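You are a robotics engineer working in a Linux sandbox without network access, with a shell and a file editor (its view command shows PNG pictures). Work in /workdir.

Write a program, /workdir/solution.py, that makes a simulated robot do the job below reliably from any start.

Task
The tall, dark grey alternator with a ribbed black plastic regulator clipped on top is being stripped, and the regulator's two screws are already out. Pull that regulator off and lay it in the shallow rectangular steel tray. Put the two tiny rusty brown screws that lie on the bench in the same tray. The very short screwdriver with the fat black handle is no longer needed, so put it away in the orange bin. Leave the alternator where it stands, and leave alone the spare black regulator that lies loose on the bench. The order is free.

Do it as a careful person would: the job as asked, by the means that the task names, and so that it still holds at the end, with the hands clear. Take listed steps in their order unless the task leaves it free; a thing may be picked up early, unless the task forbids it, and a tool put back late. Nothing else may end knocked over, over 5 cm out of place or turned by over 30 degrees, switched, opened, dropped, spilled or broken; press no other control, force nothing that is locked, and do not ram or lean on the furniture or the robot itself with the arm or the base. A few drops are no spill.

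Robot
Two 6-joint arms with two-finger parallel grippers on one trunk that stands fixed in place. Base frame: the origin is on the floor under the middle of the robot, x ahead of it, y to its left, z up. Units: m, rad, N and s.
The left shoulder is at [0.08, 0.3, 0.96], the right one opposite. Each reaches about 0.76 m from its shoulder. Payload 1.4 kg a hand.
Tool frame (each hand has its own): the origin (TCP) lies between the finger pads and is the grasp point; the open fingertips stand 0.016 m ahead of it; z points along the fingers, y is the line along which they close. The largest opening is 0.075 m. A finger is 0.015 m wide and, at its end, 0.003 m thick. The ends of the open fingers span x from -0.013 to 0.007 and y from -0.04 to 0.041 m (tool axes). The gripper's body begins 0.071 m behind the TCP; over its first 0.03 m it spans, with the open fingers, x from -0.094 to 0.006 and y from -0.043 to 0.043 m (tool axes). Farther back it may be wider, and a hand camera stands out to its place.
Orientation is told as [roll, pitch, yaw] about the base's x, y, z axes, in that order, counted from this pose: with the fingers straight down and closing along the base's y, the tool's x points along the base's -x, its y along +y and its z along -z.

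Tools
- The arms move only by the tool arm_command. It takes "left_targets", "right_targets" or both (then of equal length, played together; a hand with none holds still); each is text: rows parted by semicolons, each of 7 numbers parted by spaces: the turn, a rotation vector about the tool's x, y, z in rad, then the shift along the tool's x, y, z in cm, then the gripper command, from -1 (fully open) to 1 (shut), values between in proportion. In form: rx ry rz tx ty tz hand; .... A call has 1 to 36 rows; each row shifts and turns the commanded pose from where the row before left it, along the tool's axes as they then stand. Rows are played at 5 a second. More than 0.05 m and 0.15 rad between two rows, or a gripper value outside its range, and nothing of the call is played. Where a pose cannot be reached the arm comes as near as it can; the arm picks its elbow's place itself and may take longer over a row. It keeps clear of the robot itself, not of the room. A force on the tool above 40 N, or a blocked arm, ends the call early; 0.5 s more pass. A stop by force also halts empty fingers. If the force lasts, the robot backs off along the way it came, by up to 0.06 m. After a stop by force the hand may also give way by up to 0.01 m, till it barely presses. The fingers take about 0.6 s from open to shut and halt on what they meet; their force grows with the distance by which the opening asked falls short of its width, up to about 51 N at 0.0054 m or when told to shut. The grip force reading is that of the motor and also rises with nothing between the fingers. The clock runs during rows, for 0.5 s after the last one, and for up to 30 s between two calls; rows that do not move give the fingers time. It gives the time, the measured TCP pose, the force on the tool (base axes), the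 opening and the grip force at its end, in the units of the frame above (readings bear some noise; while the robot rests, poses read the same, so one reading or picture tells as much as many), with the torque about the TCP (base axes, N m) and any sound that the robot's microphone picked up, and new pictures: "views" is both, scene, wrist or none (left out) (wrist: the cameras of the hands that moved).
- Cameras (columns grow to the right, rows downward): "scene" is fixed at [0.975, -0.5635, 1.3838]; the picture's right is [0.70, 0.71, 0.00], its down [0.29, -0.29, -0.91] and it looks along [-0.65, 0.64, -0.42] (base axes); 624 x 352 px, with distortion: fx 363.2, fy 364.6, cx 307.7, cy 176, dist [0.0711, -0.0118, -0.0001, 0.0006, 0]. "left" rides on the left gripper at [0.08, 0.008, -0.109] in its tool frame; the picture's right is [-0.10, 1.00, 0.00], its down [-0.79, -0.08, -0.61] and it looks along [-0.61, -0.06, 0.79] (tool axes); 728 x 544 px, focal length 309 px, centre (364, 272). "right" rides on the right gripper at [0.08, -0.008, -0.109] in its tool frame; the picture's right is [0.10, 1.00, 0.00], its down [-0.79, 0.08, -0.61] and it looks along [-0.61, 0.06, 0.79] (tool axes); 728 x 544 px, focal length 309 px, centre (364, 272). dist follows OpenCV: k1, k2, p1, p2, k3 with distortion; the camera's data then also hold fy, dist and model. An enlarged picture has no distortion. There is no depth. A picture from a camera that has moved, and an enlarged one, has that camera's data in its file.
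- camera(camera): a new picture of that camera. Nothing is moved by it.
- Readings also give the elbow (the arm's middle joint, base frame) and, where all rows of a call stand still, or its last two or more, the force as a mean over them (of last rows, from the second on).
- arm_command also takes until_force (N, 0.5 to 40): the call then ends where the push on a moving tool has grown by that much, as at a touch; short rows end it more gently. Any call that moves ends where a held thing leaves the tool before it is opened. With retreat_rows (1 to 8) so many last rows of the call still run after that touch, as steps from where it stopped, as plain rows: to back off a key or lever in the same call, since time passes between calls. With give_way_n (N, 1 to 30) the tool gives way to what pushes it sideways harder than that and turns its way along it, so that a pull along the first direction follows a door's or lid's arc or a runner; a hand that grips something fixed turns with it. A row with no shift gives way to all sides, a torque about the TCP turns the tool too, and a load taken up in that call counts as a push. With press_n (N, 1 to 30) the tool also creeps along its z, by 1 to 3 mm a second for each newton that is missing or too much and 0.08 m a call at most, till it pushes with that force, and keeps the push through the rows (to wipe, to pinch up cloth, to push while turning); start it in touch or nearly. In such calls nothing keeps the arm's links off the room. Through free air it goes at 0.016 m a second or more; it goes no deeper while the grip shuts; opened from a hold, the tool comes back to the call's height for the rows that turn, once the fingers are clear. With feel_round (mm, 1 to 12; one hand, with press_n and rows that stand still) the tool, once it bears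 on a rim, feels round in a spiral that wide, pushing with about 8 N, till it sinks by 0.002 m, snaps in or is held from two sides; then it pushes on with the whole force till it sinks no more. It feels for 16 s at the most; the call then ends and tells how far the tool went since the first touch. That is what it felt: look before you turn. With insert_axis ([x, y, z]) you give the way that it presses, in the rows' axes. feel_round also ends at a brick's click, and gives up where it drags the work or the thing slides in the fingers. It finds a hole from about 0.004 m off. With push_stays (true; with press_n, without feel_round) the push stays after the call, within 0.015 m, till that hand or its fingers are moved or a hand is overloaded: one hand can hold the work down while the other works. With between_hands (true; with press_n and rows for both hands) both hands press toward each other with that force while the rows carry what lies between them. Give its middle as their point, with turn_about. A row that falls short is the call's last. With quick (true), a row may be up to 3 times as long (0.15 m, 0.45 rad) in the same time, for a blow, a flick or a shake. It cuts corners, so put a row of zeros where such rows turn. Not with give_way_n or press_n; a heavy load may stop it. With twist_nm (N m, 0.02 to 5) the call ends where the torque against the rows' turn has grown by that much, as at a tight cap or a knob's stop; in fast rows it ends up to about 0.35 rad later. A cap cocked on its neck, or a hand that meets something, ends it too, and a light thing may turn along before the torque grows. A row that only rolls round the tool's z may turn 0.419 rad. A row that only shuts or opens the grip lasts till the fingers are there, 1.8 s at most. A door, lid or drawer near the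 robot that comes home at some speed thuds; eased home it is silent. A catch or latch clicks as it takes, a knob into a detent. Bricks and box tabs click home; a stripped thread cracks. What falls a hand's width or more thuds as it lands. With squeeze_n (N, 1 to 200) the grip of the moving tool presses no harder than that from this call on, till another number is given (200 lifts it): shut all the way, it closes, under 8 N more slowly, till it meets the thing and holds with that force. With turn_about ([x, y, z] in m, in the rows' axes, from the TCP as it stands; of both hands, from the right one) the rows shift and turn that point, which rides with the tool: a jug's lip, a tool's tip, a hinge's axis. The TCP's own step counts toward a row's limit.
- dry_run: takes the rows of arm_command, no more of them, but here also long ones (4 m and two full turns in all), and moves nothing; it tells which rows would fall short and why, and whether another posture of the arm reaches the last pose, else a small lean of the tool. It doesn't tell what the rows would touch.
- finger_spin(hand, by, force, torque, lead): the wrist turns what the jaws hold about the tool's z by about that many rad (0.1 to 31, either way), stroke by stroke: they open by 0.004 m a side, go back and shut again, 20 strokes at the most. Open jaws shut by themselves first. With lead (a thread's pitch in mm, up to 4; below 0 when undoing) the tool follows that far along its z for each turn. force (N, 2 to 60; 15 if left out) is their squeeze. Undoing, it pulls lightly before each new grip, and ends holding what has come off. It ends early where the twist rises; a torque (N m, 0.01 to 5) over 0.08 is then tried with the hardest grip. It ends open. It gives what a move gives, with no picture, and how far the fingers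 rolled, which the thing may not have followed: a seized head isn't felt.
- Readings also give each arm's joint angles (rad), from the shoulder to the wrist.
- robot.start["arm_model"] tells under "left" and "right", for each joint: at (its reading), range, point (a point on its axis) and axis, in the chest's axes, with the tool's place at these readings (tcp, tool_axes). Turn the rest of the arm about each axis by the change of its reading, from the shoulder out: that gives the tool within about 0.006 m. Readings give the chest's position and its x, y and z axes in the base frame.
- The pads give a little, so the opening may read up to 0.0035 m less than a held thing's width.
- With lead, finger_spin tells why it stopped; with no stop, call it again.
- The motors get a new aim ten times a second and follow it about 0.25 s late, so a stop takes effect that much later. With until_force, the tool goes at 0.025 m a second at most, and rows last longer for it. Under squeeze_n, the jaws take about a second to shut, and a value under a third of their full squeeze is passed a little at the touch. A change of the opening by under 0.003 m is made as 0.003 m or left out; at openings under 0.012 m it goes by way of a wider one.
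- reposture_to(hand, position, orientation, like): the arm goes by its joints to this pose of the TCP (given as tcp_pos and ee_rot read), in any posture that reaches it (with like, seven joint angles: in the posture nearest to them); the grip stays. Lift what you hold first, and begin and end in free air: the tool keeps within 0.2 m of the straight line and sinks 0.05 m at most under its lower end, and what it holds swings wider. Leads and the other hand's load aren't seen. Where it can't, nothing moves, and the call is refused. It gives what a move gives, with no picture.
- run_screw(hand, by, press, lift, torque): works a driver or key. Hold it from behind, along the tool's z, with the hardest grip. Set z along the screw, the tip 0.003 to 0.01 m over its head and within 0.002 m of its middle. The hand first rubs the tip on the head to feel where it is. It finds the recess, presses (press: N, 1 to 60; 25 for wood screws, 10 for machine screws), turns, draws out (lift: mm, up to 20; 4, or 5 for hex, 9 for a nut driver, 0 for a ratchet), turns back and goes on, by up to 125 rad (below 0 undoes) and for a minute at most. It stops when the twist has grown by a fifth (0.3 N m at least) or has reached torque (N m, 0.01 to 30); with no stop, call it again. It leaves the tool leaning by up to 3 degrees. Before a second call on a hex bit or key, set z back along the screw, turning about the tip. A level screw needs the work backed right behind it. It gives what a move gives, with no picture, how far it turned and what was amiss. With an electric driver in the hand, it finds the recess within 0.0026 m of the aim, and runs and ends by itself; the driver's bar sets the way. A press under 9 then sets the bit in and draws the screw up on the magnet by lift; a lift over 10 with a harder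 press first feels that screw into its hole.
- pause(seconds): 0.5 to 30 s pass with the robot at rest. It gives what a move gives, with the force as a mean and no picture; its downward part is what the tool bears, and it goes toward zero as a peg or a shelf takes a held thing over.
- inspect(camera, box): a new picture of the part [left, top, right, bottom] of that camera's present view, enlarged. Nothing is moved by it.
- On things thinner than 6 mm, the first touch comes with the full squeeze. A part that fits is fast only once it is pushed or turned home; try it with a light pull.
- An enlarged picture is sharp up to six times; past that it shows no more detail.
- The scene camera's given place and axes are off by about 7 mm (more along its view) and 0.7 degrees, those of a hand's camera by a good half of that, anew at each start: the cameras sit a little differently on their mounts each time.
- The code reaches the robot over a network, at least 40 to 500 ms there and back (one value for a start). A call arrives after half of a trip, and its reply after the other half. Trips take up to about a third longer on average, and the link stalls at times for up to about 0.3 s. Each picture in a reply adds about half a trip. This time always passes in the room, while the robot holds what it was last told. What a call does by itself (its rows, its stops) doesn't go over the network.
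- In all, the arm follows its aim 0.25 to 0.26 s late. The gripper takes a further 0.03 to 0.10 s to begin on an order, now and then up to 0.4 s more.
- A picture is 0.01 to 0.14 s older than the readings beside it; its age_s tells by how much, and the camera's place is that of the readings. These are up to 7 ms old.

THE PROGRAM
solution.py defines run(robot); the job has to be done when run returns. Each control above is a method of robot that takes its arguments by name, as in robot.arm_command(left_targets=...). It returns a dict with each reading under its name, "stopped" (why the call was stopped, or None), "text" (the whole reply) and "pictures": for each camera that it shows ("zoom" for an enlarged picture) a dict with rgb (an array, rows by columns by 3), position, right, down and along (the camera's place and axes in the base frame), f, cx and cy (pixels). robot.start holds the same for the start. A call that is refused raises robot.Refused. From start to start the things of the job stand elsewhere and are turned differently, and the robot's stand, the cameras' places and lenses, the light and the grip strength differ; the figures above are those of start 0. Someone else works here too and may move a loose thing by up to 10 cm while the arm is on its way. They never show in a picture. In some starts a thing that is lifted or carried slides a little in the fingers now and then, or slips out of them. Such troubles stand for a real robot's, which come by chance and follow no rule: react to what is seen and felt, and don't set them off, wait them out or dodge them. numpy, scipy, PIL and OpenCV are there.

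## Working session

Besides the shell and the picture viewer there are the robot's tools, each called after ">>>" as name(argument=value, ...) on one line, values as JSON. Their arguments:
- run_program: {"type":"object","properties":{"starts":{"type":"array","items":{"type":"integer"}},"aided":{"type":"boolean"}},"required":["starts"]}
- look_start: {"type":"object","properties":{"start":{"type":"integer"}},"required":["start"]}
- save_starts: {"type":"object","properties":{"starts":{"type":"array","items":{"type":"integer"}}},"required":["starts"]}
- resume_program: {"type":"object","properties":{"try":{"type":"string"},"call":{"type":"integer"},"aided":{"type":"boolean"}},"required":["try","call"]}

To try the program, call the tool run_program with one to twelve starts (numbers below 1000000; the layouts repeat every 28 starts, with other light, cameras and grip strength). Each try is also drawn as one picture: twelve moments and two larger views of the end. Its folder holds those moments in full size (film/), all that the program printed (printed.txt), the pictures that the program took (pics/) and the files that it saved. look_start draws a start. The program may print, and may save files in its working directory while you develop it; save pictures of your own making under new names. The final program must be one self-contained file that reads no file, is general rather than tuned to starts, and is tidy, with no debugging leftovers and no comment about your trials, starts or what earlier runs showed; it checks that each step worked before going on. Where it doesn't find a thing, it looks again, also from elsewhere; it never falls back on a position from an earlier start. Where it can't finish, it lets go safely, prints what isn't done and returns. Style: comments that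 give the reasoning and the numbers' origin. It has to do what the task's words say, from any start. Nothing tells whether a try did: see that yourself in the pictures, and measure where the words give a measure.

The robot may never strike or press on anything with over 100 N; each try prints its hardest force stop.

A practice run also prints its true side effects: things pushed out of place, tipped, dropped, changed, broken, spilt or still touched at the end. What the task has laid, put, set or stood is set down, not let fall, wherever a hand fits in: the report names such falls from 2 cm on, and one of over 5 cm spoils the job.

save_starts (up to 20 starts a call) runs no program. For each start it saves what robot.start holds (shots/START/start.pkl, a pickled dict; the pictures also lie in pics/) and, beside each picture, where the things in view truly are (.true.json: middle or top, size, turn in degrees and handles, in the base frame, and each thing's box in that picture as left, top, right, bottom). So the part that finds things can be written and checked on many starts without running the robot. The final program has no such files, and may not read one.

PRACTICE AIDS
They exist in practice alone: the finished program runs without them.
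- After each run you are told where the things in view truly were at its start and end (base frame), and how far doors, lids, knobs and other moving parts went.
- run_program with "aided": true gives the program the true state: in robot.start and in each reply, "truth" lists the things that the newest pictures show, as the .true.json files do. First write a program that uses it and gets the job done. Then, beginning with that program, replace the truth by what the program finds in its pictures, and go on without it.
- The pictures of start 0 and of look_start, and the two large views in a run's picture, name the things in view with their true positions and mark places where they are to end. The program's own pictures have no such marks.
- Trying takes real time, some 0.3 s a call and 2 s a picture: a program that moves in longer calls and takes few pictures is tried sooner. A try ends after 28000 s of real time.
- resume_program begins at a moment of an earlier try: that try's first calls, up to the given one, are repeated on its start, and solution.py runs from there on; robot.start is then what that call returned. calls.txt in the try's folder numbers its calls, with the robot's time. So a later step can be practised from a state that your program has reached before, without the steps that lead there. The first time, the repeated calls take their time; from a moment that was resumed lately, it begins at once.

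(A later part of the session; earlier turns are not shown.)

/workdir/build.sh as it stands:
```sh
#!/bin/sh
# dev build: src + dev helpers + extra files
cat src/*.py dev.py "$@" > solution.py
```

```bash
cd /workdir && cat src/d_calibration.py src/e_survey.py src/f_charts.py dev.py
```

```text
# ---------------------------------------------------------------- calibration

def features(view):
    """Camera rays to a picture's distinctive spots, and how each spot looks."""
    mask = cv2.erode(view.clear.astype(np.uint8), np.ones((15, 15), np.uint8))
    sift = cv2.SIFT_create(2500, contrastThreshold=0.02)
    keys, looks = sift.detectAndCompute(view.grey.astype(np.uint8), mask)
    pixels = np.array([key.pt for key in keys]) - 0.25  # SIFT's doubled picture shifts them
    return view.rays(pixels) @ view.axes, np.sqrt(looks / looks.sum(1, keepdims=True))


def shared_spots(first, second, focal):
    """Index pairs of the spots that look alike in two pictures and fit one camera motion."""
    likeness = first[1] @ second[1].T
    rows = np.arange(len(likeness))
    two = np.argpartition(-likeness, 1, axis=1)[:, :2]
    gaps = np.sqrt(np.maximum(2 - 2 * likeness[rows[:, None], two], 0))
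    sure = (gaps[:, 0] < 0.75 * gaps[:, 1]) & (likeness.argmax(0)[two[:, 0]] == rows)
    pairs = np.c_[rows, two[:, 0]][sure]
    if len(pairs) >= 20:
        a, b = first[0][pairs[:, 0]], second[0][pairs[:, 1]]
        _, fits = cv2.findEssentialMat(a[:, :2] / a[:, 2:], b[:, :2] / b[:, 2:], np.eye(3),
                                       cv2.RANSAC, 0.999, 1 / focal)
        if fits is not None and fits.sum() >= 16:
            return pairs[fits.ravel() > 0]
    return pairs[:0]


def sightings(views):
    """Every sighting of a spot that several pictures show: picture, camera ray, spot's number."""
    spots = [features(view) for view in views]
    counts = [len(rays) for rays, _ in spots]
    first = np.r_[0, np.cumsum(counts)]
    links = np.concatenate([shared_spots(spots[i], spots[j], views[i].focal) + first[[i, j]]
                            for i, j in itertools.combinations(range(len(views)), 2)
                            if distance(views[i].place, views[j].place) < 0.35])
    graph = coo_matrix((np.ones(len(links)), links.T), shape=(first[-1],) * 2)
    spot = connected_components(graph, directed=False)[1]
    return np.repeat(np.arange(len(views)), counts), np.concatenate([s[0] for s in spots]), spot


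def meeting_points(places, rays, spot):
    """For each spot, the point nearest to all its rays."""
    across = np.eye(3) - rays[:, :, None] * rays[:, None, :]
    terms = np.concatenate([across, across @ places[:, :, None]], 2).reshape(-1, 12)
    sums = np.stack([np.bincount(spot, term) for term in terms.T], 1).reshape(-1, 3, 4)
    return np.linalg.solve(sums[..., :3] + 1e-9 * np.eye(3), sums[..., 3:])[..., 0]


def on_bench(points, band):
    """The bench is the height at which most stains and other spots within reach lie."""
    near = (np.linalg.norm(points[:, :2], axis=1) < 0.85) & (np.abs(points[:, 2] - 0.8) < 0.25)
    heights = points[near, 2]
    crowd = (np.abs(heights[:, None] - heights) < band).sum(1)
    return near & (np.abs(points[:, 2] - heights[crowd.argmax()]) < 1.5 * band)


def calibrate(hands, shots):
    """Find both arms' errors from pictures of the bench, and return the spots that lie on it.

    The readings are degrees off, but in a way that a few constants explain. These are chosen so
    that all rays to a spot meet. shots: (hand, picture, reading)."""
    views = [hand.view(picture, reading) for hand, picture, reading in shots]
    all_shot, all_rays, all_spot = sightings(views)
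    # The errors' usual sizes; the wrist's pitch carries most of the stated 2 to 6 degrees.
    usual = np.tile(np.r_[np.array([1, 1, 1, 4, 1, 1]) * DEG, [0.015] * 3, [0.3 * DEG] * 3], 2)

    def reconstruct(errors, chosen):
        for hand, part in zip(hands, np.split(errors * usual, 2)):
            hand.errors = part
        axes, places = map(np.array, zip(*[h.camera_pose(p, r) for h, p, r in shots]))
        shot, spot = all_shot[chosen], np.unique(all_spot[chosen], return_inverse=True)[1]
        rays = (axes[shot] @ all_rays[chosen][:, :, None])[..., 0]
        points = meeting_points(places[shot], rays, spot)
        return points, (unit(points[spot] - places[shot]) - rays) * views[0].focal, rays, spot

    def residuals(errors, chosen, tolerance):
        misfit = reconstruct(errors, chosen)[1].ravel() / tolerance
        # Pictures cannot tell where both arms stand as a whole; on the whole the TCPs read true.
        drift = np.mean([hand.true_pose(r)[0] - r.position for hand, _, r in shots], 0)
        return np.r_[np.sign(misfit) * np.sqrt(np.log1p(misfit ** 2)), 5 * errors, drift / MM]

    errors, several = np.zeros(24), np.flatnonzero(np.bincount(all_spot)[all_spot] > 1)
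    for tolerance in (8, 2, 0.7, 0.7):  # pixels; wrong matches count ever less
        points, misses, rays, spot = reconstruct(errors, several)
        mean_ray = np.stack([np.bincount(spot, r) / np.bincount(spot) for r in rays.T], 1)
        wide = np.linalg.norm(mean_ray, axis=1) < np.cos(3.5 * DEG)  # else its depth is vague
        wrong = np.bincount(spot, np.linalg.norm(misses, axis=1) > 4 * tolerance) > 0
        good = wide & ~wrong
        if good.sum() < 150:
            raise Trouble("the hand cameras' pictures have too little in common to calibrate on")
        chosen = several[good[spot]]
        errors = least_squares(residuals, errors, args=(chosen, tolerance), max_nfev=6).x
    points, misses, _, _ = reconstruct(errors, chosen)
    log('calibrated', len(points), '%.2f' % np.median(np.linalg.norm(misses, axis=1)))
    return points[on_bench(points, MM)]


# ---------------------------------------------------------------- survey

# Fingertip poses of the right hand (x, y, height over the shoulder, heading, lean) from which its
# camera covers the bench within reach; the left one's are mirrored. They differ in every joint,
# which the calibration needs, and stay above the alternator's top.
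SURVEY = [(0.35, -0.30, 0.11, 0, 22), (0.44, -0.22, 0.11, -10, 32), (0.35, -0.17, 0.10, 15, 18),
          (0.46, -0.10, 0.11, 20, 36), (0.35, -0.08, 0.10, 50, 22), (0.41, -0.02, 0.11, 20, 36),
          (0.30, 0.00, 0.10, 30, 24)]


def survey(hand):
    """Pictures from all survey poses; the hand ends where it began them."""
    mirror = 1 if hand.side == "right" else -1
    shots = []
    for x, y, rise, heading, lean in SURVEY + SURVEY[:1]:
        stance = np.r_[x, y * mirror, hand.chain.points[1, 2] + rise, heading * mirror * DEG, lean * DEG]
        last = len(shots) == len(SURVEY)
        reply = hand.move(stance, rest=1, views="none" if last else "wrist")
        if not last:
            shots.append((reply["pictures"][hand.side], hand.reading))
    return shots



# ---------------------------------------------------------------- charts

class Chart:
    """A level rectangle of the room as a picture: rows go along x, columns along y."""

    def __init__(self, low, high, step):
        self.step = step
        self.xy = np.stack(np.meshgrid(np.arange(low[0], high[0], step),
                                       np.arange(low[1], high[1], step), indexing="ij"), -1)

    def colours(self, views, z):
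        """What each view shows of this level, and where it shows it: what lies at this very height
        comes out at the same place in all of them."""
        points, colours, seen = np.dstack([self.xy, np.full(self.xy.shape[:2], z)]), [], []
        for view in views:
            offsets = points - view.place
            near = (offsets @ view.axes[:, 2] > 0.03) & (np.linalg.norm(offsets, axis=-1) < 0.46)
            blur = max(0.3, 0.4 * self.step * view.focal / 0.25)  # against aliasing
            colours.append(sample(cv2.GaussianBlur(view.rgb, (0, 0), blur), view.pixels(points)))
            seen.append((view.sees(points) > 0.5) & near)
        return np.array(colours, np.float32), np.array(seen)

    def edges(self, views, z):
        """The views' mean edge field at this level; edges at other heights wash out."""
        colours, seen = self.colours(views, z)
        seen = np.array([cv2.erode(s.astype(np.float32), np.ones((5, 5))) for s in seen])[..., None]
        fields = np.array([edge_field(colour.mean(2), 0.7) for colour in colours])
        return cv2.GaussianBlur((fields * seen).sum(0) / (seen.sum(0) + 0.5), (0, 0), 0.7)

    def correlate(self, image, points, weights):
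        """The weighted sum of the image over a pattern of points, laid at every place."""
        cells = np.round(points[:, :2] / self.step).astype(int)
        reach = np.abs(cells).max()
        kernel = np.zeros((2 * reach + 1,) * 2, np.float32)
        np.add.at(kernel, tuple(cells.T + reach), weights)
        return cv2.filter2D(np.ascontiguousarray(image, np.float32), -1, kernel,
                            borderType=cv2.BORDER_CONSTANT)

    def peaks(self, rating, count, apart):
        """Row and column of the highest places that are the best within this distance."""
        window = np.ones((2 * round(apart / self.step) + 1,) * 2)
        cells = np.argwhere((rating == cv2.dilate(rating, window)) & (rating > 0))
        return cells[np.argsort(-rating[tuple(cells.T)])[:count]]

    def best_poses(self, rate, yaws, z, count):
        """The best few poses [x, y, z, yaw]; rate(yaw) rates all places at that yaw."""
        rating, best_yaw = np.zeros((2,) + self.xy.shape[:2], np.float32)
        for yaw in yaws:
            new = rate(yaw)
            best_yaw[new > rating] = yaw
            rating = np.maximum(rating, new)
        return [np.r_[self.xy[i, j], z, best_yaw[i, j]] for i, j in self.peaks(rating, count, 0.01)]
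import pickle
np.set_printoptions(linewidth=170,suppress=True,precision=1)
LOGF=[]
def log(*a):
    if not LOGF: LOGF.append(open('log.txt','w'))
    print(*a,file=LOGF[0],flush=True)
def pack(v): return dict(rgb=v.rgb,axes=v.axes,place=v.place,f=v.focal,cx=v.centre[0]+.5,cy=v.centre[1]+.5,clear=v.clear.astype(np.uint8))
def unpack(d):
    v=View(d,d['axes'],d['place']);v.clear=d['clear'].astype(np.float32);return v
def _dev():
    n=[0]
    def wrap_(name):
        f=getattr(Hand,name)
        def g(self,*a,**k):
            v=f(self,*a,**k);n[0]+=1
            pickle.dump(pack(v),open('%s%02d.pkl'%(name,n[0]),'wb'));log('   %s%02d'%(name,n[0]),self.side);return v
        setattr(Hand,name,g)
    wrap_('look');wrap_('zoom')
    ri=Room.__init__
    def init(self,P,views):
        ri(self,P,views);pickle.dump(dict(points=P,bench=self.bench,survey=[pack(v) for v in views],balanced=1),open('data.pkl','wb'))
    Room.__init__=init
if __name__!='__main__': _dev()
```

```bash
cd /workdir && cat src/g_things.py
```

```text
# ---------------------------------------------------------------- finding things
# Shapes are in mm, as measured in calibrated hand pictures. A pose is [x, y, z, yaw].

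def mirrored(half):
    return list(half) + [(x, -y, z) for x, y, z in half[::-1]]


def arc(x, y, z, radius, first, last):
    return [(x + radius * np.cos(a), y + radius * np.sin(a), z)
            for a in np.linspace(first, last, 1 + int((last - first) / 15)) * DEG]


def rim(length, width, corner):
    x, y = length / 2 - corner, width / 2 - corner
    loop = mirrored(arc(x, y, 0, corner, 0, 90) + arc(-x, y, 0, corner, 90, 180))
    return loop + loop[:1]


def block(length, width, bottom, top):
    """Points all over a block about the origin."""
    ends = [(-length / 2, length / 2, -width / 2, width / 2, z) for z in (bottom, top)]
    return filled(wedge(*ends), 8) * MM


def alike(pose, other, tolerance):
    """A turn counts by how far it moves a point 50 mm from the origin."""
    return max(distance(pose[:3], other[:3]), 0.05 * abs(wrap(pose[3] - other[3]))) < tolerance


def showing(views, pose):
    """The nearest few views that have this place in sight."""
    spots = pose[:3] + grid((-0.03, 0, 0.03), (-0.03, 0, 0.03), (0,))
    views = [view for view in views if view.sees(spots).mean() > 0.3]
    return sorted(views, key=lambda v: distance(v.place, pose[:3]) - v.sees(spots).mean())[:5]


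def colour_at(views, points):
    """The usual colour that the views show at these points."""
    seen = [sample(v.rgb, v.pixels(points))[v.sees(points) > 0.5] for v in views]
    return np.median(np.concatenate(seen + [[(128, 128, 128)]]), 0)


class Thing:
    """Something to be found. Its least rating lies between what it gets and what clutter gets."""
    posts = ()  # upright cylinders that it takes up: x, y, radius, bottom and top over the bench
    period = np.pi  # it looks the same after this turn
    chart_step = 2 * MM

    def candidates(self, views, chart, room, last):
        """Poses with their ratings: a sweep over all places and yaws, then a fit of the best."""
        guesses = self.sweep(views, chart, room.bench + self.height) + ([] if last is None else [last])
        return [self.fit(showing(views, pose), pose) for pose in guesses if showing(views, pose)]

    def find(self, views, area, room, proof=1.0):
        """The poses in this area at which the thing seems to be, the likeliest first."""
        last, found = room.poses.get(self), []
        for pose, rating in self.candidates(views, Chart(*area, self.chart_step), room, last):
            ahead = 0 if last is None else last[3]
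            pose = np.r_[pose[:3], ahead + wrap(pose[3] - ahead, self.period)]
            unmoved = last is not None and alike(pose, last, 0.012)
            if room.inland(pose) > -0.015:
                found.append((rating * (1.5 if unmoved else 1), rating, pose))
        found.sort(key=lambda entry: -entry[0])
        log('  find', self.name, len(views), ' | '.join('%.2f %s %.1f' % (r, p[:3] * 1e3, p[3] / DEG) for _, r, p in found[:3]))
        return [pose for _, rating, pose in found if rating > proof * self.least_rating]


class EdgedThing(Thing):
    """A thing that is known by its edges and by a colour."""
    least_rating, height_step = 0.15, 0

    def sweep(self, views, chart, z):
        levels = np.round(self.outline.points[:, 2] / 0.006) * 0.006
        levels[np.abs(self.outline.tangents[:, 2]) > 0.5] = -1  # upright edges fit no level
        fields = {level: chart.edges(views, z + level) for level in set(levels[levels >= 0])}

        def rate(yaw):
            points = placed(self.outline.points, [0, 0, 0, yaw])
            tx, ty, _ = placed(self.outline.tangents, [0, 0, 0, yaw]).T
            weights = np.array([tx * tx - ty * ty, -2 * tx * ty])
            return sum(chart.correlate(field[..., i], points[levels == level],
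                                       weights[i, levels == level])
                       for level, field in fields.items() for i in (0, 1))

        poses = chart.best_poses(rate, np.arange(0, self.period, 4 * DEG), z, 30)
        return [pose for pose in poses if self.has_colour(showing(views, pose), pose)][:5]

    def fit(self, views, pose):
        """The nearest pose whose edges lie on those in the pictures, and how well they do."""
        steps = np.array([2 * MM, 2 * MM, self.height_step, 2 * DEG])
        for blur in (2, 1):
            pose, rating = climb(lambda p: self.outline.match(views, p, blur), pose, steps, 3)
            steps = steps / 2
        # Stripes and clutter match just as well a little to the side; the thing itself does not.
        aside = np.c_[placed(grid((-7, 7), (-7, 7), (0,)) * MM, pose), [pose[3]] * 4]
        return pose, rating - max(0, self.outline.match(views, aside, 1).mean())


class Container(EdgedThing):
    """Known by the outer and the inner edge of its rim."""
    floor = 0.003  # over the bench

    def __init__(self, name, length, width, height, wall, corner, has_colour):
        rims = [rim(length - 2 * d, width - 2 * d, max(0, corner - d)) for d in (0, wall)]
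        self.outline = Outline([np.array(line) * MM for line in rims], 4 * MM)
        self.name, self.has_colour = name, has_colour
        self.size, self.height = np.array([length, width]) * MM, height * MM


def is_grey(views, pose):
    colour = colour_at(views, placed(grid((-50, 0, 50), (-30, 0, 30), (0,)) * MM, pose))
    return colour.min() > 0.65 * colour.max()


def is_orange(views, pose):
    red, green, blue = colour_at(views, placed(grid((-60, 0, 60), (-30, 0, 30), (0,)) * MM, pose))
    return red > 2 * blue and green > 1.3 * blue and green > 0.3 * red


TRAY = Container("steel tray", 149, 100, 21, 2, 10, is_grey)
BIN = Container("orange bin", 170, 100, 70, 3, 0, is_orange)


# ---------------------------------------------------------------- the parts to be put away

class Part(Thing):
    """A thing to be picked up. It has: body, points all over it; opening, of the fingers that go
    round it; widths, what a good grip may read; box, where it belongs; and places, the options
    (cost, x, y, heading) for its middle in that box."""
    squeeze = 200  # N: no limit
    depth = 0.008  # the fingertips go so far below the origin
    offsets = (-0.012, -0.006, 0, 0.006, 0.012)

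    def grasps(self, pose, bearing):
        """Options (cost, stance) across the long axis; a loose thing lines up as the jaws shut."""
        return [(0.01 * abs(lean - 30 * DEG) + 0.2 * abs(x) + 0.04 * abs(wrap(turned, np.pi)),
                 self.stance_at(placed([(x, 0, 0)], pose)[0], wrap(pose[3] + turned), lean))
                for x, turned, lean in grid(self.offsets,
                                            np.add.outer((0, 180), (-20, -10, 0, 10, 20)).ravel() * DEG,
                                            np.arange(8, 53, 4) * DEG)]

    def stance_at(self, point, heading, lean):
        return backed_off(np.r_[point[:3], heading, lean], -self.depth / np.cos(lean))

    def way_in(self, stance):
        return backed_off(stance, 0.04)


class Screw(Part):
    """A 10 mm head on a short shank, known by its colour; it mostly stands on the shank."""
    name, height, least_rating, chart_step = "screw", 0.008, 0.45, MM
    body, posts = block(10, 10, -8, 4), np.array([(0, 0, 6, 0, 16)]) * MM
    opening, widths, squeeze, depth, box = 0.024, (0.002, 0.014), 30, 0.006, TRAY
    # At the tray's near end, which leaves the rest of it to the regulator.
    places = [(0.1 * abs(x + 0.047) + 0.1 * abs(abs(y) - 0.02) + 0.004 * abs(heading), x, y, heading)
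              for x, y, heading in grid(np.arange(-55, -34, 4) * MM, np.arange(-28, 29, 4) * MM,
                                        np.arange(-30, 41, 10) * DEG)]

    @staticmethod
    def rustiness(colours, step):
        """1 where a chart shows a screw's colour: darker and yellower than what is round it, with
        red over green over blue by some 10 % each. Leads, bin and copper are far more vivid."""
        own = np.log(cv2.GaussianBlur(colours, (0, 0), 1.2 * MM / step) + 8)
        around = np.log(cv2.medianBlur(colours.astype(np.uint8), 2 * round(0.016 / step) + 1) + 8.0)
        red, yellow = own[..., 0] - own[..., 1], own[..., 1] - own[..., 2]
        cues = [(around - own).mean(2) / 0.25, (yellow - around[..., 1] + around[..., 2]) / 0.035,
                red / 0.03, (0.24 - red) / 0.06, (0.22 - yellow) / 0.06,
                (0.45 - np.ptp(around, axis=2)) / 0.1]
        return np.clip(cues, 0, 1).prod(0)

    def candidates(self, views, chart, room, last):
        """Screw-sized rusty spots, but for those on the other things."""
        z = room.bench + self.height
        colours, seen = chart.colours(views, z)
        for colour, shown in zip(colours, seen):  # the black fingers are no background
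            colour[~shown] = np.median(colour[shown], 0) if shown.any() else 0
        rust = sum(self.rustiness(colour, chart.step) * shown for colour, shown in zip(colours, seen))
        rust = (rust / np.maximum(seen.sum(0), min(len(views), 4))).astype(np.float32)
        ring = np.array(arc(0, 0, 0, 13, 0, 345)) * MM
        rating = cv2.GaussianBlur(rust, (0, 0), 2.5 * MM / chart.step)
        rating -= 2 * chart.correlate(rust, ring, 1 / len(ring))
        return [(np.r_[chart.xy[i, j], z, 0], rating[i, j]) for i, j in chart.peaks(rating, 10, 0.006)
                if not room.taken(chart.xy[i, j], but=self)]

    def grasps(self, pose, bearing):
        return [(0.004 * abs(turned) + 0.006 * lean, self.stance_at(pose, bearing + turned, lean))
                for turned, lean in grid(np.arange(-90, 91, 10), np.arange(15, 46, 5)) * DEG]


class Screwdriver(Part):
    """Known by its handle, a black lump on a pale ground. The origin is the handle's middle, and
    x runs along it; the thin blade may be at either end."""
    name, height, least_rating = "screwdriver", 0.016, 0.45
    body = np.r_[block(62, 26, -16, 16), block(118, 4, -2, 2)]
    posts = np.array([(x, 0, 14 if abs(x) < 30 else 9, 0, 34) for x in range(-54, 55, 12)]) * MM
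    opening, widths, box = 0.042, (0.021, 0.034), BIN
    places = [(0.02 * abs(x + 0.015), x, 0, 0) for x in np.arange(-20, 21, 4) * MM]
    # Rounded cross-sections along the handle: x, half the width, half the height.
    corners = np.array([(x, w * np.sign(np.cos(a)) * abs(np.cos(a)) ** 0.85,
                         h * np.sign(np.sin(a)) * abs(np.sin(a)) ** 0.85)
                        for x, w, h in ((-33, 7, 8), (-25, 13, 15), (25, 13, 15), (33, 7, 8))
                        for a in np.arange(0, 360, 22.5) * DEG]) * MM

    def sweep(self, views, chart, z):
        # Inside the handle all views see black, but for one that may have something in its way;
        # on each side of it some view sees the pale ground.
        colours, seen = chart.colours(views, z)
        light = np.sort(np.log(colours.max(3) + 25) * seen, axis=0)[::-1]
        lightest = np.where(seen.any(0), light[0], np.log(125))
        usual = np.where(seen.sum(0) > 2, light[1 % len(views)], lightest)
        inside = grid(np.arange(-26, 27, 4), (-10, -5, 0, 5, 10), (0,)) * MM
        sides = np.array_split(Outline([np.array(rim(92, 50, 24)) * MM], 3 * MM).points, 4)

        def rate(yaw):
            within, *around = (chart.correlate(image, placed(points, [0, 0, 0, yaw]), 1 / len(points))
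                               for image, points in [(usual, inside)] + [(lightest, s) for s in sides])
            return np.min(around, 0) - within

        return chart.best_poses(rate, np.arange(0, self.period, 8 * DEG), z, 10)

    def contrast(self, views, pose, width):
        """At points all round the silhouette: 1 where it is far darker inside than outside."""
        steps = []
        for view in views:
            hull = cv2.convexHull(view.pixels(placed(self.corners, pose)).astype(np.float32))[:, 0]
            hull = np.r_[hull, hull[:1]]
            run = np.r_[0, np.cumsum(np.linalg.norm(np.diff(hull, axis=0), axis=1))]
            loop = np.stack([np.interp(np.arange(60) / 60 * run[-1], run, c) for c in hull.T], 1)
            outward = unit(np.roll(loop, -1, 0) - np.roll(loop, 1, 0)) @ [[0, -1], [1, 0]]
            gaps = width * view.focal / distance(view.place, pose[:3]) * np.array([0.3, 0.65, 1])
            out, inner = (np.log(sample(view.grey, loop + s * gaps[:, None, None] * outward) + 25)
                          for s in (1, -1))
            steps += list(np.tanh(2 * (out - inner)).mean(0)[sample(view.clear, loop) > 0.5])
        return np.pad(steps, (0, max(0, 45 - len(steps))))  # a glimpse does not count in full

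    def fit(self, views, pose):
        # From some sides it is hidden, or stands against other black things.
        views = sorted(views, key=lambda v: -self.contrast([v], pose, 8 * MM).mean())[:2]
        for width in (6 * MM, 3 * MM):
            pose, match = climb(
                lambda poses: np.array([self.contrast(views, p, width).mean() for p in poses]),
                pose, [width / 2, width / 2, 0, width / 0.08], 2)
        # Other black things fill a part of this outline; only the handle has no weak stretch.
        weakest = max(np.sort(self.contrast([v], pose, 6 * MM))[:20].mean() for v in views)
        return pose, min(match, weakest + 0.1)


class SeatedRegulator(EdgedThing, Part):
    """The regulator on the alternator. It is sought at that height, where the spare one on the
    bench cannot match. The origin is on its body's top, where that is widest; x points to its
    round cap, which sits on the alternator's shaft."""
    name, height, height_step, period = "regulator on the alternator", 0.141, 1.5 * MM, 2 * np.pi
    outline = Outline([np.array(line) * MM for line in [
        mirrored([(14, 12, 0), (14, 19.3, 0), (0, 21, 0), (-15.3, 11.8, 0), (-15.3, 9.3, 0),
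                  (-28, 9.3, 0)]),  # body and socket
        mirrored([(-28, 9.3, 0), (-28, 9.3, -10.5)]),  # the socket's mouth
        mirrored([(11.5, 12, 0.9), (-6.5, 12, 0.9)]),  # the ribbed plate
        arc(44.5, 0, 11.8, 14, 0, 360),  # the cap, and then two metal strips
        *[[(18, y, 6.8), (30, y, 6.8)] for y in (-6.6, -3.8, 3.8, 6.6)]]], 1.5 * MM)
    body = np.r_[block(86, 28, -16, 0), block(10, 62, -16, -12) + (0.009, 0, 0)] + (0.015, 0, 0)
    # The alternator: its foot, its body with the rectifier, the cap, and the lug that stands out.
    posts = np.array([(44.5, 0, 55, 0, 30), (44.5, 0, 76, 30, 148), (44.5, 0, 30, 30, 156),
                      (-39, -38.5, 13, 42, 62), (-24, -31, 15, 42, 62)]) * MM
    opening, widths = 0.058, (0.036, 0.046)

    @staticmethod
    def has_colour(views, pose):
        """The regulator is black and the alternator's body, under its cap, dark grey."""
        under = colour_at(views, placed(grid((14, 44, 74), (-30, 0, 30), (-100, -70, -40)) * MM, pose))
        own = colour_at(views, placed(grid((-20, -10, 44), (-5, 5), (0,)) * MM, pose))
        return all(colour.max() < 130 and np.ptp(colour) < 30 for colour in (under, own))

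    def grasps(self, pose, bearing):
        """By the body's two sides, as upright as the arm's reach allows."""
        return [(0.01 * lean, np.r_[placed([(0.008, 0, -0.010)], pose)[0], wrap(pose[3] + flip), lean])
                for flip, lean in grid((0, 180), np.arange(36, 72, 2)) * DEG]

    def way_in(self, stance):
        """Straight up: the shaft stands 20 mm deep in the cap, and the arm may sag by as much."""
        return raised(stance, 0.048)


class Regulator(Part):
    """The regulator once it is off, whichever way up: a black patch of its size where the first
    pictures showed none. That sets it apart from the spare one."""
    name, height, least_rating = "regulator", 0.012, 0.5
    body = block(80, 40, -12, 12)
    posts = np.array([(x, 0, 20, 0, 30) for x in (-22, 0, 22)]) * MM
    opening, widths, depth, box = 0.072, (0.018, 0.064), 0.005, TRAY
    places = [(0.1 * abs(x - 0.018) + 0.1 * abs(y) + 0.01 * abs(heading), x, y, heading)
              for x, y, heading in grid(np.arange(-22, 27, 4) * MM, np.arange(-12, 13, 6) * MM,
                                        np.arange(-10, 21, 10) * DEG)]

    def black_share(self, views, chart, room):
        """The share of the views that show black, of those that can see each place."""
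        z = room.bench + self.height
        colours, seen = chart.colours(views, z)
        light = colours.max(3)
        seen &= np.array([~room.behind_alternator(view, chart.xy, z) for view in views])
        seen &= (colours.min(3) > 0.5 * light) | (light < 80)  # orange hides a place
        pale = np.array([np.percentile(view.grey, 85) for view in views])[:, None, None]
        return ((light < 0.55 * pale) & seen).sum(0) / np.maximum(seen.sum(0), 2)

    def candidates(self, views, chart, room, last):
        def disc(diameter):
            return cv2.getStructuringElement(cv2.MORPH_ELLIPSE, (round(diameter / chart.step) | 1,) * 2)

        before = (self.black_share(room.first_views, chart, room) > 0.6).astype(np.uint8)
        before = cv2.dilate(cv2.morphologyEx(before, cv2.MORPH_OPEN, disc(0.014)), disc(0.01))
        black = (self.black_share(views, chart, room) > 0.75 * min(len(views), 2) / 2).astype(np.uint8)
        # Its glints are filled in; leads and probes are too thin to stay.
        black = cv2.morphologyEx(black & ~before, cv2.MORPH_CLOSE, disc(0.006))
        self.debug = before, black
        count, labels = cv2.connectedComponents(cv2.morphologyEx(black, cv2.MORPH_OPEN, disc(0.014)))
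        found = []
        for cells in (chart.xy[labels == label] for label in range(1, count)):
            spreads, axes = np.linalg.eigh(np.cov(cells.T))
            width, length = 4 * np.sqrt(spreads)  # of an ellipse with that spread
            pose = np.r_[cells.mean(0), room.bench + self.height, np.arctan2(*axes[::-1, 1])]
            log('    blob', pose[:2] * 1e3, '%.0f x %.0f' % (length * 1e3, width * 1e3))
            found.append((pose, 1 - abs(np.log(length / 0.09)) - 0.5 * abs(np.log(width / 0.042))))
        return found


SCREWS, SCREWDRIVER, SEATED, REGULATOR = (Screw(), Screw()), Screwdriver(), SeatedRegulator(), Regulator()
```

```bash
cd /workdir && cat src/h_room.py src/i_job.py
```

```text
# ---------------------------------------------------------------- keeping clear

CLEAR = 0.012  # what the hand keeps from things: friction takes it up to 7 mm off its path
DROOP = 0.010  # and so much more than that below it


def gap_to(across, above):
    """Distance to an upright prism, from that to its footprint and the height over its top."""
    return np.hypot(np.maximum(across, 0), np.maximum(above, 0)) + np.minimum(np.maximum(across, above), 0)


def outside_box(points, pose, size):
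    """How far points lie outside a rectangle on the bench; below 0 inside it."""
    return gap_to(*np.moveaxis(np.abs(in_frame(points, pose)[..., :2]) - np.divide(size, 2), -1, 0))


class Room:
    """The bench and the things on it that the hands have to keep clear of."""

    def __init__(self, bench_spots, views):
        self.bench = float(np.median(bench_spots[:, 2]))
        self.border = cv2.convexHull(bench_spots[:, :2].astype(np.float32))
        self.first_views = self.views = views  # of the first and of the latest look round
        self.poses = {}  # where each thing was last seen
        self.posts = {}  # the upright cylinders that each takes up: x, y, radius, bottom, top

    def inland(self, point):
        """How far a point is from the bench's edge; below 0 beyond it."""
        return cv2.pointPolygonTest(self.border, (float(point[0]), float(point[1])), True)

    def holds(self, box, part):
        body = placed(part.body, self.poses[part])
        return outside_box(body, self.poses[box], box.size).max() < 0.004  # about what looks err by

    def note(self, thing, pose):
        """What lies in a container goes with it."""
        if isinstance(thing, Container) and thing in self.poses:
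            for part in [p for p in self.posts if isinstance(p, Part) and self.holds(thing, p)]:
                self.note(part, moved_along(self.poses[part], self.poses[thing], pose))
        self.poses[thing] = pose
        self.posts[thing] = [(*placed([(x, y, 0)], pose)[0, :2], *size) for x, y, *size in thing.posts]

    def other_posts(self, but):
        return [post for thing, posts in self.posts.items() if thing is not but for post in posts]

    def taken(self, xy, but):
        return any(distance(xy, (x, y)) < radius + 2 * MM and bottom == 0
                   for x, y, radius, bottom, _ in self.other_posts(but))

    def behind_alternator(self, view, xy, z):
        """Where the line of sight to these places goes through the alternator."""
        x, y, radius, _, top = self.posts[SEATED][1]
        back = view.place[:2] - xy
        low = min(1, (self.bench + top - z) / max(view.place[2] - z, MM))
        nearest = np.clip((((x, y) - xy) * back).sum(-1) / (back * back).sum(-1), 0, low)
        return np.linalg.norm(xy + nearest[..., None] * back - (x, y), axis=-1) < radius

    def clearance(self, stance, shape, but=None):
        """The least gap from the things to a hand in this stance; shape: points from its tips."""
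        points = stance[:3] + shape @ tool_axes(stance).T
        height = points[:, 2] - self.bench
        gaps = [gap_to(np.hypot(points[:, 0] - x, points[:, 1] - y) - radius,
                       np.maximum(height - top, bottom - height))
                for x, y, radius, bottom, top in self.other_posts(but)
                if np.hypot(stance[0] - x, stance[1] - y) < 0.2 + radius]
        gaps += [gap_to(np.abs(outside_box(points, self.poses[box], box.size) + 1.5 * MM) - 1.5 * MM,
                        height - box.height) for box in (TRAY, BIN) if box in self.poses]
        gaps.append(np.where(shape[:, 2] < -0.08, height, 1))  # only the fingers go to the bench
        return min(gap.min() for gap in gaps)

    def best_stance(self, hands, options, shape, way_in, but=None):
        """Of (cost, stance) options, one in the hands' reach with room all along the way in, or
        None. A cost counts like so much less room."""
        best, top = None, -np.inf
        for cost, stance in sorted(options, key=lambda option: option[0]):
            if CLEAR - cost <= top:
                break
            room, least, path = CLEAR, max(MM, top + cost), np.linspace(stance, way_in(stance), 5)
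            for point in path:
                room = min(room, self.clearance(point, shape, but)) if room > least else room
            if room > least and all(hand.reaches(end) for hand in hands for end in path[[-1, 0]]):
                best, top = stance, room - cost
        log('  stance', hands[0].side, None if best is None else (np.r_[best[:3] * 1e3, best[3:] / DEG], 'room %.1f' % (self.clearance(best, shape, but) * 1e3)))
        return best

    def route(self, hand, goal, shape):
        """Stances between which straight moves are clear, by an A* search on a lattice along the
        direct way. A load stays low and over the bench if it can, so that a slip does no harm."""
        start = hand.stance
        ends = [(end, self.clearance(raised(end, -DROOP), shape)) for end in (start, goal)]
        inland = min(0.025, self.inland(start), self.inland(goal))

        def clear(stance):  # from a tight end the way has to lead out into the open
            needed = min(CLEAR, *(gap + 0.3 * distance(end[:3], stance[:3]) for end, gap in ends))
            return self.clearance(raised(stance, -DROOP), shape) > needed - 3 * MM

        def risk(stance):
            high = stance[2] - max(start[2], goal[2])
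            return 0 if hand.load is None else max(0, high) + 2 * max(0, inland - self.inland(stance))

        def count(a, b, spacing):  # a turn counts by how far it swings the hand's body
            return 1 + int(np.linalg.norm((b - a) * [1, 1, 1, 0.06, 0.1]) / spacing)

        def straight(a, b):
            return all(map(clear, np.linspace(a, b, 1 + count(a, b, 0.006))[1:-1]))

        if straight(start, goal):
            return [goal]
        origin, last = (0, 0, 0, 0), (count(start, goal, 0.01), 0, 0, 0)
        across = unit(np.cross(UP, goal[:3] - start[:3] + 1e-6))
        steps = np.array([(goal - start) / last[0], [*0.01 * across, 0, 0], [0, 0, 0.01, 0, 0],
                          [0, 0, 0, 15 * DEG, 0]])
        queue, parents = [(0, 0, origin, None)], {}
        while last not in parents:
            if not queue or len(parents) > 30000:
                raise Trouble(f"the {hand.side} hand finds no clear way")
            _, cost, node, parent = heapq.heappop(queue)
            if node in parents:
                continue
            parents[node], stance = parent, start + node @ steps
            if node != origin and not (stance[2] > min(start[2], goal[2]) - MM and clear(stance)
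                                       and hand.motor_pose(stance)):
                continue
            cost += 1 + risk(stance) / 0.01
            for new in node + np.r_[np.eye(4, dtype=int), -np.eye(4, dtype=int)]:
                if -3 <= new[0] <= last[0] + 3:  # the estimate is tripled, for speed
                    heapq.heappush(queue, (cost + 3 * np.abs(new - last).sum(), cost, tuple(new), node))
        nodes = [last]
        while nodes[0] != origin:
            nodes.insert(0, parents[nodes[0]])
        stances, corners = start + nodes @ steps, [0]
        while corners[-1] < len(nodes) - 1:
            corners.append(next(i for i in range(len(nodes) - 1, corners[-1], -1)
                                if i == corners[-1] + 1 or straight(stances[corners[-1]], stances[i])))
        log('  route', len(parents), len(corners) - 1)
        return list(stances[corners[1:]])

    def bare_bench(self, chart):
        """Where the chart shows bare bench: pale, grey and without lines, such as a lead's or the
        front edge's. Dirt has no direction and does not count."""
        colours, seen = chart.colours(self.views, self.bench)
        colour = (colours * seen[..., None]).sum(0) / np.maximum(seen.sum(0), 1)[..., None]
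        colour = cv2.GaussianBlur(colour.astype(np.float32), (0, 0), 2 * MM / chart.step)
        lines = cv2.GaussianBlur(chart.edges(self.views, self.bench), (0, 0), 3 * MM / chart.step)
        pale = colour.min(2) > np.maximum(0.7 * colour.max(2), 0.4 * np.percentile(colour, 85))
        return pale & (np.linalg.norm(lines, axis=2) < 0.27)


# ---------------------------------------------------------------- the job

WHOLE_BENCH = (0.25, -0.6), (0.8, 0.6)  # all that the arms can reach
ATTEMPTS = 8  # rounds of looking and acting for one part; the screwdriver needs three at best


def around(point, radius=0.16):
    """An area that still holds a thing after someone has moved it by 10 cm."""
    return point[:2] - radius, point[:2] + radius


def bearing(hand, point):
    return np.arctan2(*(point[:2] - hand.chain.shoulder[:2])[::-1])


class Load:
    """What a hand holds, as points from its fingertips in the tool's axes."""

    def __init__(self, part, points, stance):
        self.part, self.lean = part, stance[4]
        self.points = (points - stance[:3]) @ tool_axes(stance)
        self.middle = (self.points.min(0) + self.points.max(0)) / 2
        self.middle = (points.mean(0) - stance[:3]) @ tool_axes(stance)

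    def resting(self, x, y, floor, heading, lean):
        """The stance in which it rests on this floor with its middle at x, y."""
        axes = tool_axes([0, 0, 0, heading, lean])
        return np.r_[(x, y) - axes[:2] @ self.middle, floor - (self.points @ axes[2]).min(), heading, lean]

    def pose_below(self, stance, bench):
        return np.r_[stance[:2] + tool_axes(stance)[:2] @ self.middle, bench + self.part.height, stance[3]]


class Job:
    def __init__(self, robot):
        self.hands = [Hand(robot, side) for side in ("left", "right")]
        self.room = None

    def prepare(self):
        """Look over the bench, calibrate the arms on it, and note where things seem to be."""
        for hand in self.hands:  # up and back from the bench's edge first
            hand.move(np.r_[0.33, hand.stance[1], hand.chain.points[1, 2] + 0.02, 0, 10 * DEG])
        shots = {hand: survey(hand) for hand in self.hands}
        for hand in self.hands:
            hand.find_fingers(shots[hand])
        spots = calibrate(self.hands, [(hand, *shot) for hand in self.hands for shot in shots[hand]])
        for hand in self.hands:
            grey = colour_at([hand.view(*shot) for shot in shots[hand]], spots)
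            hand.balance, hand.home = grey.mean() / grey, hand.stance
        self.room = Room(spots, [hand.view(*shot) for hand in self.hands for shot in shots[hand]])
        log('bench %.4f' % self.room.bench)
        for thing in (TRAY, BIN, SEATED, SCREWDRIVER, *SCREWS):
            found = thing.find(self.room.views, WHOLE_BENCH, self.room, proof=0.7)
            if found:
                self.room.note(thing, found[0])
        for thing in (SEATED, BIN, TRAY):  # the hands do not go down before these are known
            if thing not in self.room.poses:
                self.locate([thing])

    # ------------------------------------------------------------ moving

    def hand_for(self, point):
        """The hand that holds something, or else the nearer one; the one on the tray's side
        counts as 12 cm nearer, since most of the work is its own."""
        tray = self.room.poses.get(TRAY, np.zeros(3))
        return min(self.hands, key=lambda hand: (
            hand.load is None,
            distance(hand.chain.shoulder, point[:3]) - 0.12 * (hand.chain.shoulder[1] * tray[1] > 0)))

    @staticmethod
    def shape(hand, opening=0):
        points = gripper_points(max(opening, hand.reading.opening))
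        return points if hand.load is None else np.r_[points, hand.load.points]

    def check_hold(self, hand):
        if hand.load is not None and hand.reading.opening < 0.0015:
            load, hand.load = hand.load, None
            self.room.poses[load.part] = load.pose_below(hand.stance, self.room.bench)
            raise Trouble(f"the {load.part.name} slipped out of the fingers")

    def step(self, hand, stance, speed):
        stopped = hand.move(stance, speed)["stopped"]
        log('   step', hand.side, np.r_[stance[:3] * 1e3, stance[3:] / DEG], (hand.stance - stance)[:3] * 1e3, '%.1f' % (hand.reading.opening * 1e3), hand.reading.force)
        if stopped and hand.load is not None:
            hand.set_opening(0)  # time for the fingers to shut, if they are empty
        self.check_hold(hand)
        if stopped:
            raise Trouble(f"the {hand.side} hand was stopped: {stopped}")

    def travel(self, hand, goal):
        for stance in self.room.route(hand, goal, self.shape(hand)):
            self.step(hand, stance, 0.12 if hand.load is None else 0.08)

    def park(self, but=None):
        for hand in self.hands:
            if hand is not but and hand.load is None and distance(hand.stance[:3], hand.home[:3]) > 0.03:
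                self.travel(hand, hand.home)

    def go_in(self, hand, stance, start):
        """From the start of the way in to its end, gently; returns what is missing of it."""
        if distance(hand.stance[:2], start[:2]) > 0.004:
            self.step(hand, start, 0.04)
        near = stance + (start - stance) * 0.008 / distance(start[:3], stance[:3])
        stopped = hand.move(near, 0.04, until_force=18)["stopped"]  # friction alone reads up to 15 N
        miss = stance[:3] - hand.stance[:3] if stopped else hand.creep(stance)
        self.check_hold(hand)
        return miss

    # ------------------------------------------------------------ looking

    def look_at(self, point):
        """Pictures of a place from three sides, each as steep as the arm's reach allows."""
        hand, views = self.hand_for(point), []
        self.park(but=hand)
        sides = (30, 0, -30) if hand.stance[1] > point[1] else (-30, 0, 30)
        for side in sides:
            options = [(0.03 * lean + 0.1 * way + 0.02 * abs(turned),
                        backed_off(np.r_[point[:3], bearing(hand, point) - side * DEG + turned, lean], way))
                       for way, turned, lean in grid((0.11, 0.14, 0.18, 0.22), np.arange(-20, 21, 10) * DEG,
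                                                     np.arange(10, 61, 5) * DEG)]
            stance = self.room.best_stance([hand], options, self.shape(hand), lambda s: raised(s, -0.025))
            if stance is not None:
                self.travel(hand, stance)
                views.append(hand.look())
        for box in (TRAY, BIN):
            if views and box in self.room.poses and distance(self.room.poses[box][:2], point[:2]) < 0.16:
                for pose in box.find(views, around(self.room.poses[box], 0.2), self.room, 1.4)[:1]:
                    self.room.note(box, pose)
        return views

    def leads(self, thing):
        """Places to look at: where the thing was, where a new look round suggests, and the nooks
        that this does not see into."""
        room = self.room
        if thing in room.poses:
            yield room.poses[thing]
        self.park()
        room.views = [hand.view(*shot) for hand in self.hands if hand.load is None for shot in survey(hand)]
        yield from thing.find(room.views, WHOLE_BENCH, room, proof=0.4)[:3]
        nooks = [room.poses[box][:2] for box in (TRAY, BIN) if box in room.poses]
        if SEATED in room.poses:
            nooks += list(placed(grid((0.04,), (-0.12, 0.12), (0,)), room.poses[SEATED])[:, :2])
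        for xy in nooks:
            yield np.r_[xy, room.bench + thing.height]

    def locate(self, forms):
        """Find a thing in one of the forms that it may have now; returns that form."""
        for lead in self.leads(forms[0]):
            views = self.look_at(lead)
            for form in forms:
                for pose in form.find(views, around(lead), self.room)[:1] if views else ():
                    self.room.note(form, pose)
                    return form
        raise Trouble(f"the {forms[0].name} was not found")

    def confirm(self, hand, thing):
        """A last look from the start of the way in: is the thing still there? So flat a view tells
        little of a small thing's distance, so it only corrects the pose sideways."""
        view, pose = hand.look(), self.room.poses[thing]
        if isinstance(thing, Container):
            found = thing.find([view], around(pose, 0.2), self.room)
            if found and alike(found[0], pose, 0.008):
                self.room.note(thing, found[0])
                return True
            return False
        for box in (TRAY, BIN):
            found = box.find([view], around(self.room.poses[box], 0.2), self.room, proof=2)
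            if found and not alike(found[0], self.room.poses[box], 0.012):
                return False
        view = hand.zoom(view, pose[:3], 0.05) if thing is SEATED or thing in SCREWS else view
        ray = unit(pose[:3] - view.place)
        across = unit(np.cross(ray, UP))
        for seen in thing.find([view], around(pose, 0.08), self.room, proof=0.6):
            miss = seen[:3] - pose[:3]
            if np.linalg.norm(np.cross(miss, ray)) < 0.007 and np.linalg.norm(miss) < 0.02:
                log('   sideways %.1f' % (miss @ across * 1e3))
                self.room.note(thing, pose + np.r_[miss @ across * across, 0])
                return True
        return False

    def approach(self, hand, thing, plan, way_in):
        """Go to the start of the way in, and again if things have moved; returns the stance."""
        for _ in range(4):
            before = dict(self.room.poses)
            stance = plan()
            if stance is None:
                raise Trouble(f"the {hand.side} hand finds no room at the {thing.name}")
            self.travel(hand, way_in(stance))
            if not self.confirm(hand, thing):
                self.locate([thing])
                if not all(alike(before[t], self.room.poses[t], 0.008) for t in (thing, TRAY, BIN)):
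                    continue
                self.park(but=hand)
                self.travel(hand, way_in(stance))
            return moved_along(stance, before[thing], self.room.poses[thing])
        raise Trouble(f"the {thing.name} does not keep still")

    # ------------------------------------------------------------ picking up and laying down

    def grasp(self, hand, form):
        pose = self.room.poses[form]
        return self.room.best_stance([hand], form.grasps(pose, bearing(hand, pose)),
                                     gripper_points(form.opening), form.way_in, but=form)

    def pick(self, hand, part, form):
        self.park(but=hand)
        hand.set_opening(form.opening)
        stance = self.approach(hand, form, lambda: self.grasp(hand, form), form.way_in)
        top = form.way_in(stance)
        if np.abs(self.go_in(hand, stance, top)).max() > 0.006:
            trouble = "met something"
        else:
            hand.set_opening(0, squeeze_n=form.squeeze)
            log('  grip %.1f' % (hand.reading.opening * 1e3), hand.reading.force)
            trouble = f"shut to {hand.reading.opening / MM:.1f} mm"
            if form.widths[0] < hand.reading.opening < form.widths[1]:
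                hand.load = Load(part, placed(form.body, self.room.poses[form]), hand.stance)
                self.room.posts.pop(part, None)
                stopped = hand.move(top, 0.025 if form is SEATED else 0.05)["stopped"]
                log('   lift', (hand.stance - top)[:3] * 1e3, '%.1f' % (hand.reading.opening * 1e3), hand.reading.force)
                if stopped:
                    hand.set_opening(0)
                self.check_hold(hand)
                if distance(hand.stance[:3], top[:3]) < 0.02:
                    return
                hand.load, trouble = None, "could not lift"
            hand.set_opening(form.opening)
        self.step(hand, top, 0.05)
        raise Trouble(f"the fingers {trouble} at the {form.name}")

    def let_go(self, hand, stance, top):
        """Lower the load till it rests, open a little, and draw back."""
        if self.go_in(hand, stance, top)[2] < -0.02:
            self.step(hand, top, 0.05)
            raise Trouble(f"the {hand.load.part.name} met something on its way down")
        self.room.note(hand.load.part, hand.load.pose_below(hand.stance, self.room.bench))
        hand.load = None
        hand.set_opening(min(hand.reading.opening + SPARE, WIDEST))
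        self.step(hand, top, 0.05)

    def leans(self, load):
        """Options (cost, lean) to lay a load down; at another lean it lands on one end."""
        return [(0.012 * abs(change), load.lean + change) for change in np.arange(-30, 16, 5) * DEG
                if load.lean + change > 0]

    def lay_in(self, hand, box):
        def way_in(stance):
            return raised(stance, box.height + CLEAR + DROOP)

        def plan():
            pose, floor = self.room.poses[box], self.room.bench + box.floor
            options = [(cost + more, hand.load.resting(*placed([(x, y, 0)], pose)[0, :2], floor,
                                                       pose[3] + heading, lean))
                       for cost, x, y, heading in hand.load.part.places
                       for more, lean in self.leans(hand.load)]
            shape = self.shape(hand, hand.reading.opening + SPARE)
            return self.room.best_stance([hand], options, shape, way_in)

        stance = self.approach(hand, box, plan, way_in)
        self.let_go(hand, stance, way_in(stance))

    def free_places(self, load, toward):
        """Options (cost, stance) to lay a load on bare bench, well away from its edge."""
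        room, chart, options = self.room, Chart((0.3, -0.3), (0.62, 0.3), 2 * MM), []
        bare = room.bare_bench(chart)
        footprint = grid(np.arange(-15, 40, 3), np.arange(-24, 25, 3), (0,)) * MM
        for heading in np.arange(-50, 51, 10) * DEG:
            covered = 1 - chart.correlate(bare, placed(footprint, [0, 0, 0, heading]), 1 / len(footprint))
            for i, j in np.argwhere(covered[::2, ::2] < 0.08) * 2:
                point = np.r_[chart.xy[i, j], room.bench]
                inland = room.inland(point)
                if inland > 0.016 and all(outside_box(point, room.poses[box], box.size) > 0
                                          for box in (TRAY, BIN)):
                    cost = (0.05 * covered[i, j] + 0.002 * abs(heading) + 0.3 * max(0, 0.03 - inland)
                            + 0.05 * distance(point[:2], toward[:2]))
                    options += [(cost + 0.01 * abs(lean - load.lean), load.resting(*point, heading, lean))
                                for lean in np.array([26, 32, 38, 44]) * DEG]
        return options

    def lay_on_bench(self, hands, toward):
        """The first hand lays its load where all these hands reach it."""
        hand, part = hands[0], hands[0].load.part
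        for _ in range(3):
            stance = self.room.best_stance(hands, self.free_places(hand.load, toward),
                                           self.shape(hand, part.opening), part.way_in)
            if stance is None:
                break
            self.travel(hand, part.way_in(stance))
            view = hand.look()
            moved = [box for box in (TRAY, BIN)
                     for pose in box.find([view], around(self.room.poses[box], 0.2), self.room, 2)[:1]
                     if not alike(pose, self.room.poses[box], 0.012)]
            if not moved:
                return self.let_go(hand, stance, part.way_in(stance))
            self.locate(moved[:1])
        raise Trouble(f"there is no free place for the {part.name}")

    # ------------------------------------------------------------ the steps

    def advance(self, part):
        """Look where the part is and bring it one stage on; True once it is seen in its place."""
        taker = min(self.hands, key=lambda h: distance(h.chain.shoulder, self.room.poses[part.box][:3]))
        hand = next((hand for hand in self.hands if hand.load is not None), None)
        if hand is None:
            pulled = [part] if part in self.room.poses else []
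            form = self.locate(pulled + [SEATED] if part is REGULATOR else [part])
            if form is part and self.room.holds(part.box, part):
                return True
            hand = next((hand for hand in sorted(self.hands, key=lambda h: h is not taker)
                         if self.grasp(hand, form) is not None), None)
            if hand is None:
                raise Trouble(f"no hand gets at the {form.name}")
            self.pick(hand, part, form)
        if hand is taker:
            self.lay_in(hand, part.box)
        else:  # neither arm reaches both ends of the bench
            self.lay_on_bench([hand, taker], self.room.poses[part.box])
        return False

    def put_away(self, part):
        """Returns None when it is done, or else what stood in the way."""
        trouble = None
        for _ in range(ATTEMPTS):
            log('==', part.name)
            try:
                if self.advance(part):
                    return None
            except Trouble as new:
                log('TROUBLE', new)
                if str(new) == str(trouble) and "slipped" not in str(new):
                    break
                trouble = new
        return trouble or "it was not seen there"


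SPARE = 0.010


def run(robot):
    job = Job(robot)
    job.prepare()
    for part in (*SCREWS, SCREWDRIVER, REGULATOR):
        trouble = job.put_away(part)
        if trouble:
            print(f"Not done: the {part.name} is not in the {part.box.name}: {trouble}.")
    job.park()
```

```bash
cd /workdir && ./build.sh && python3 -c "import solution" && echo ok
```

```text
ok
```

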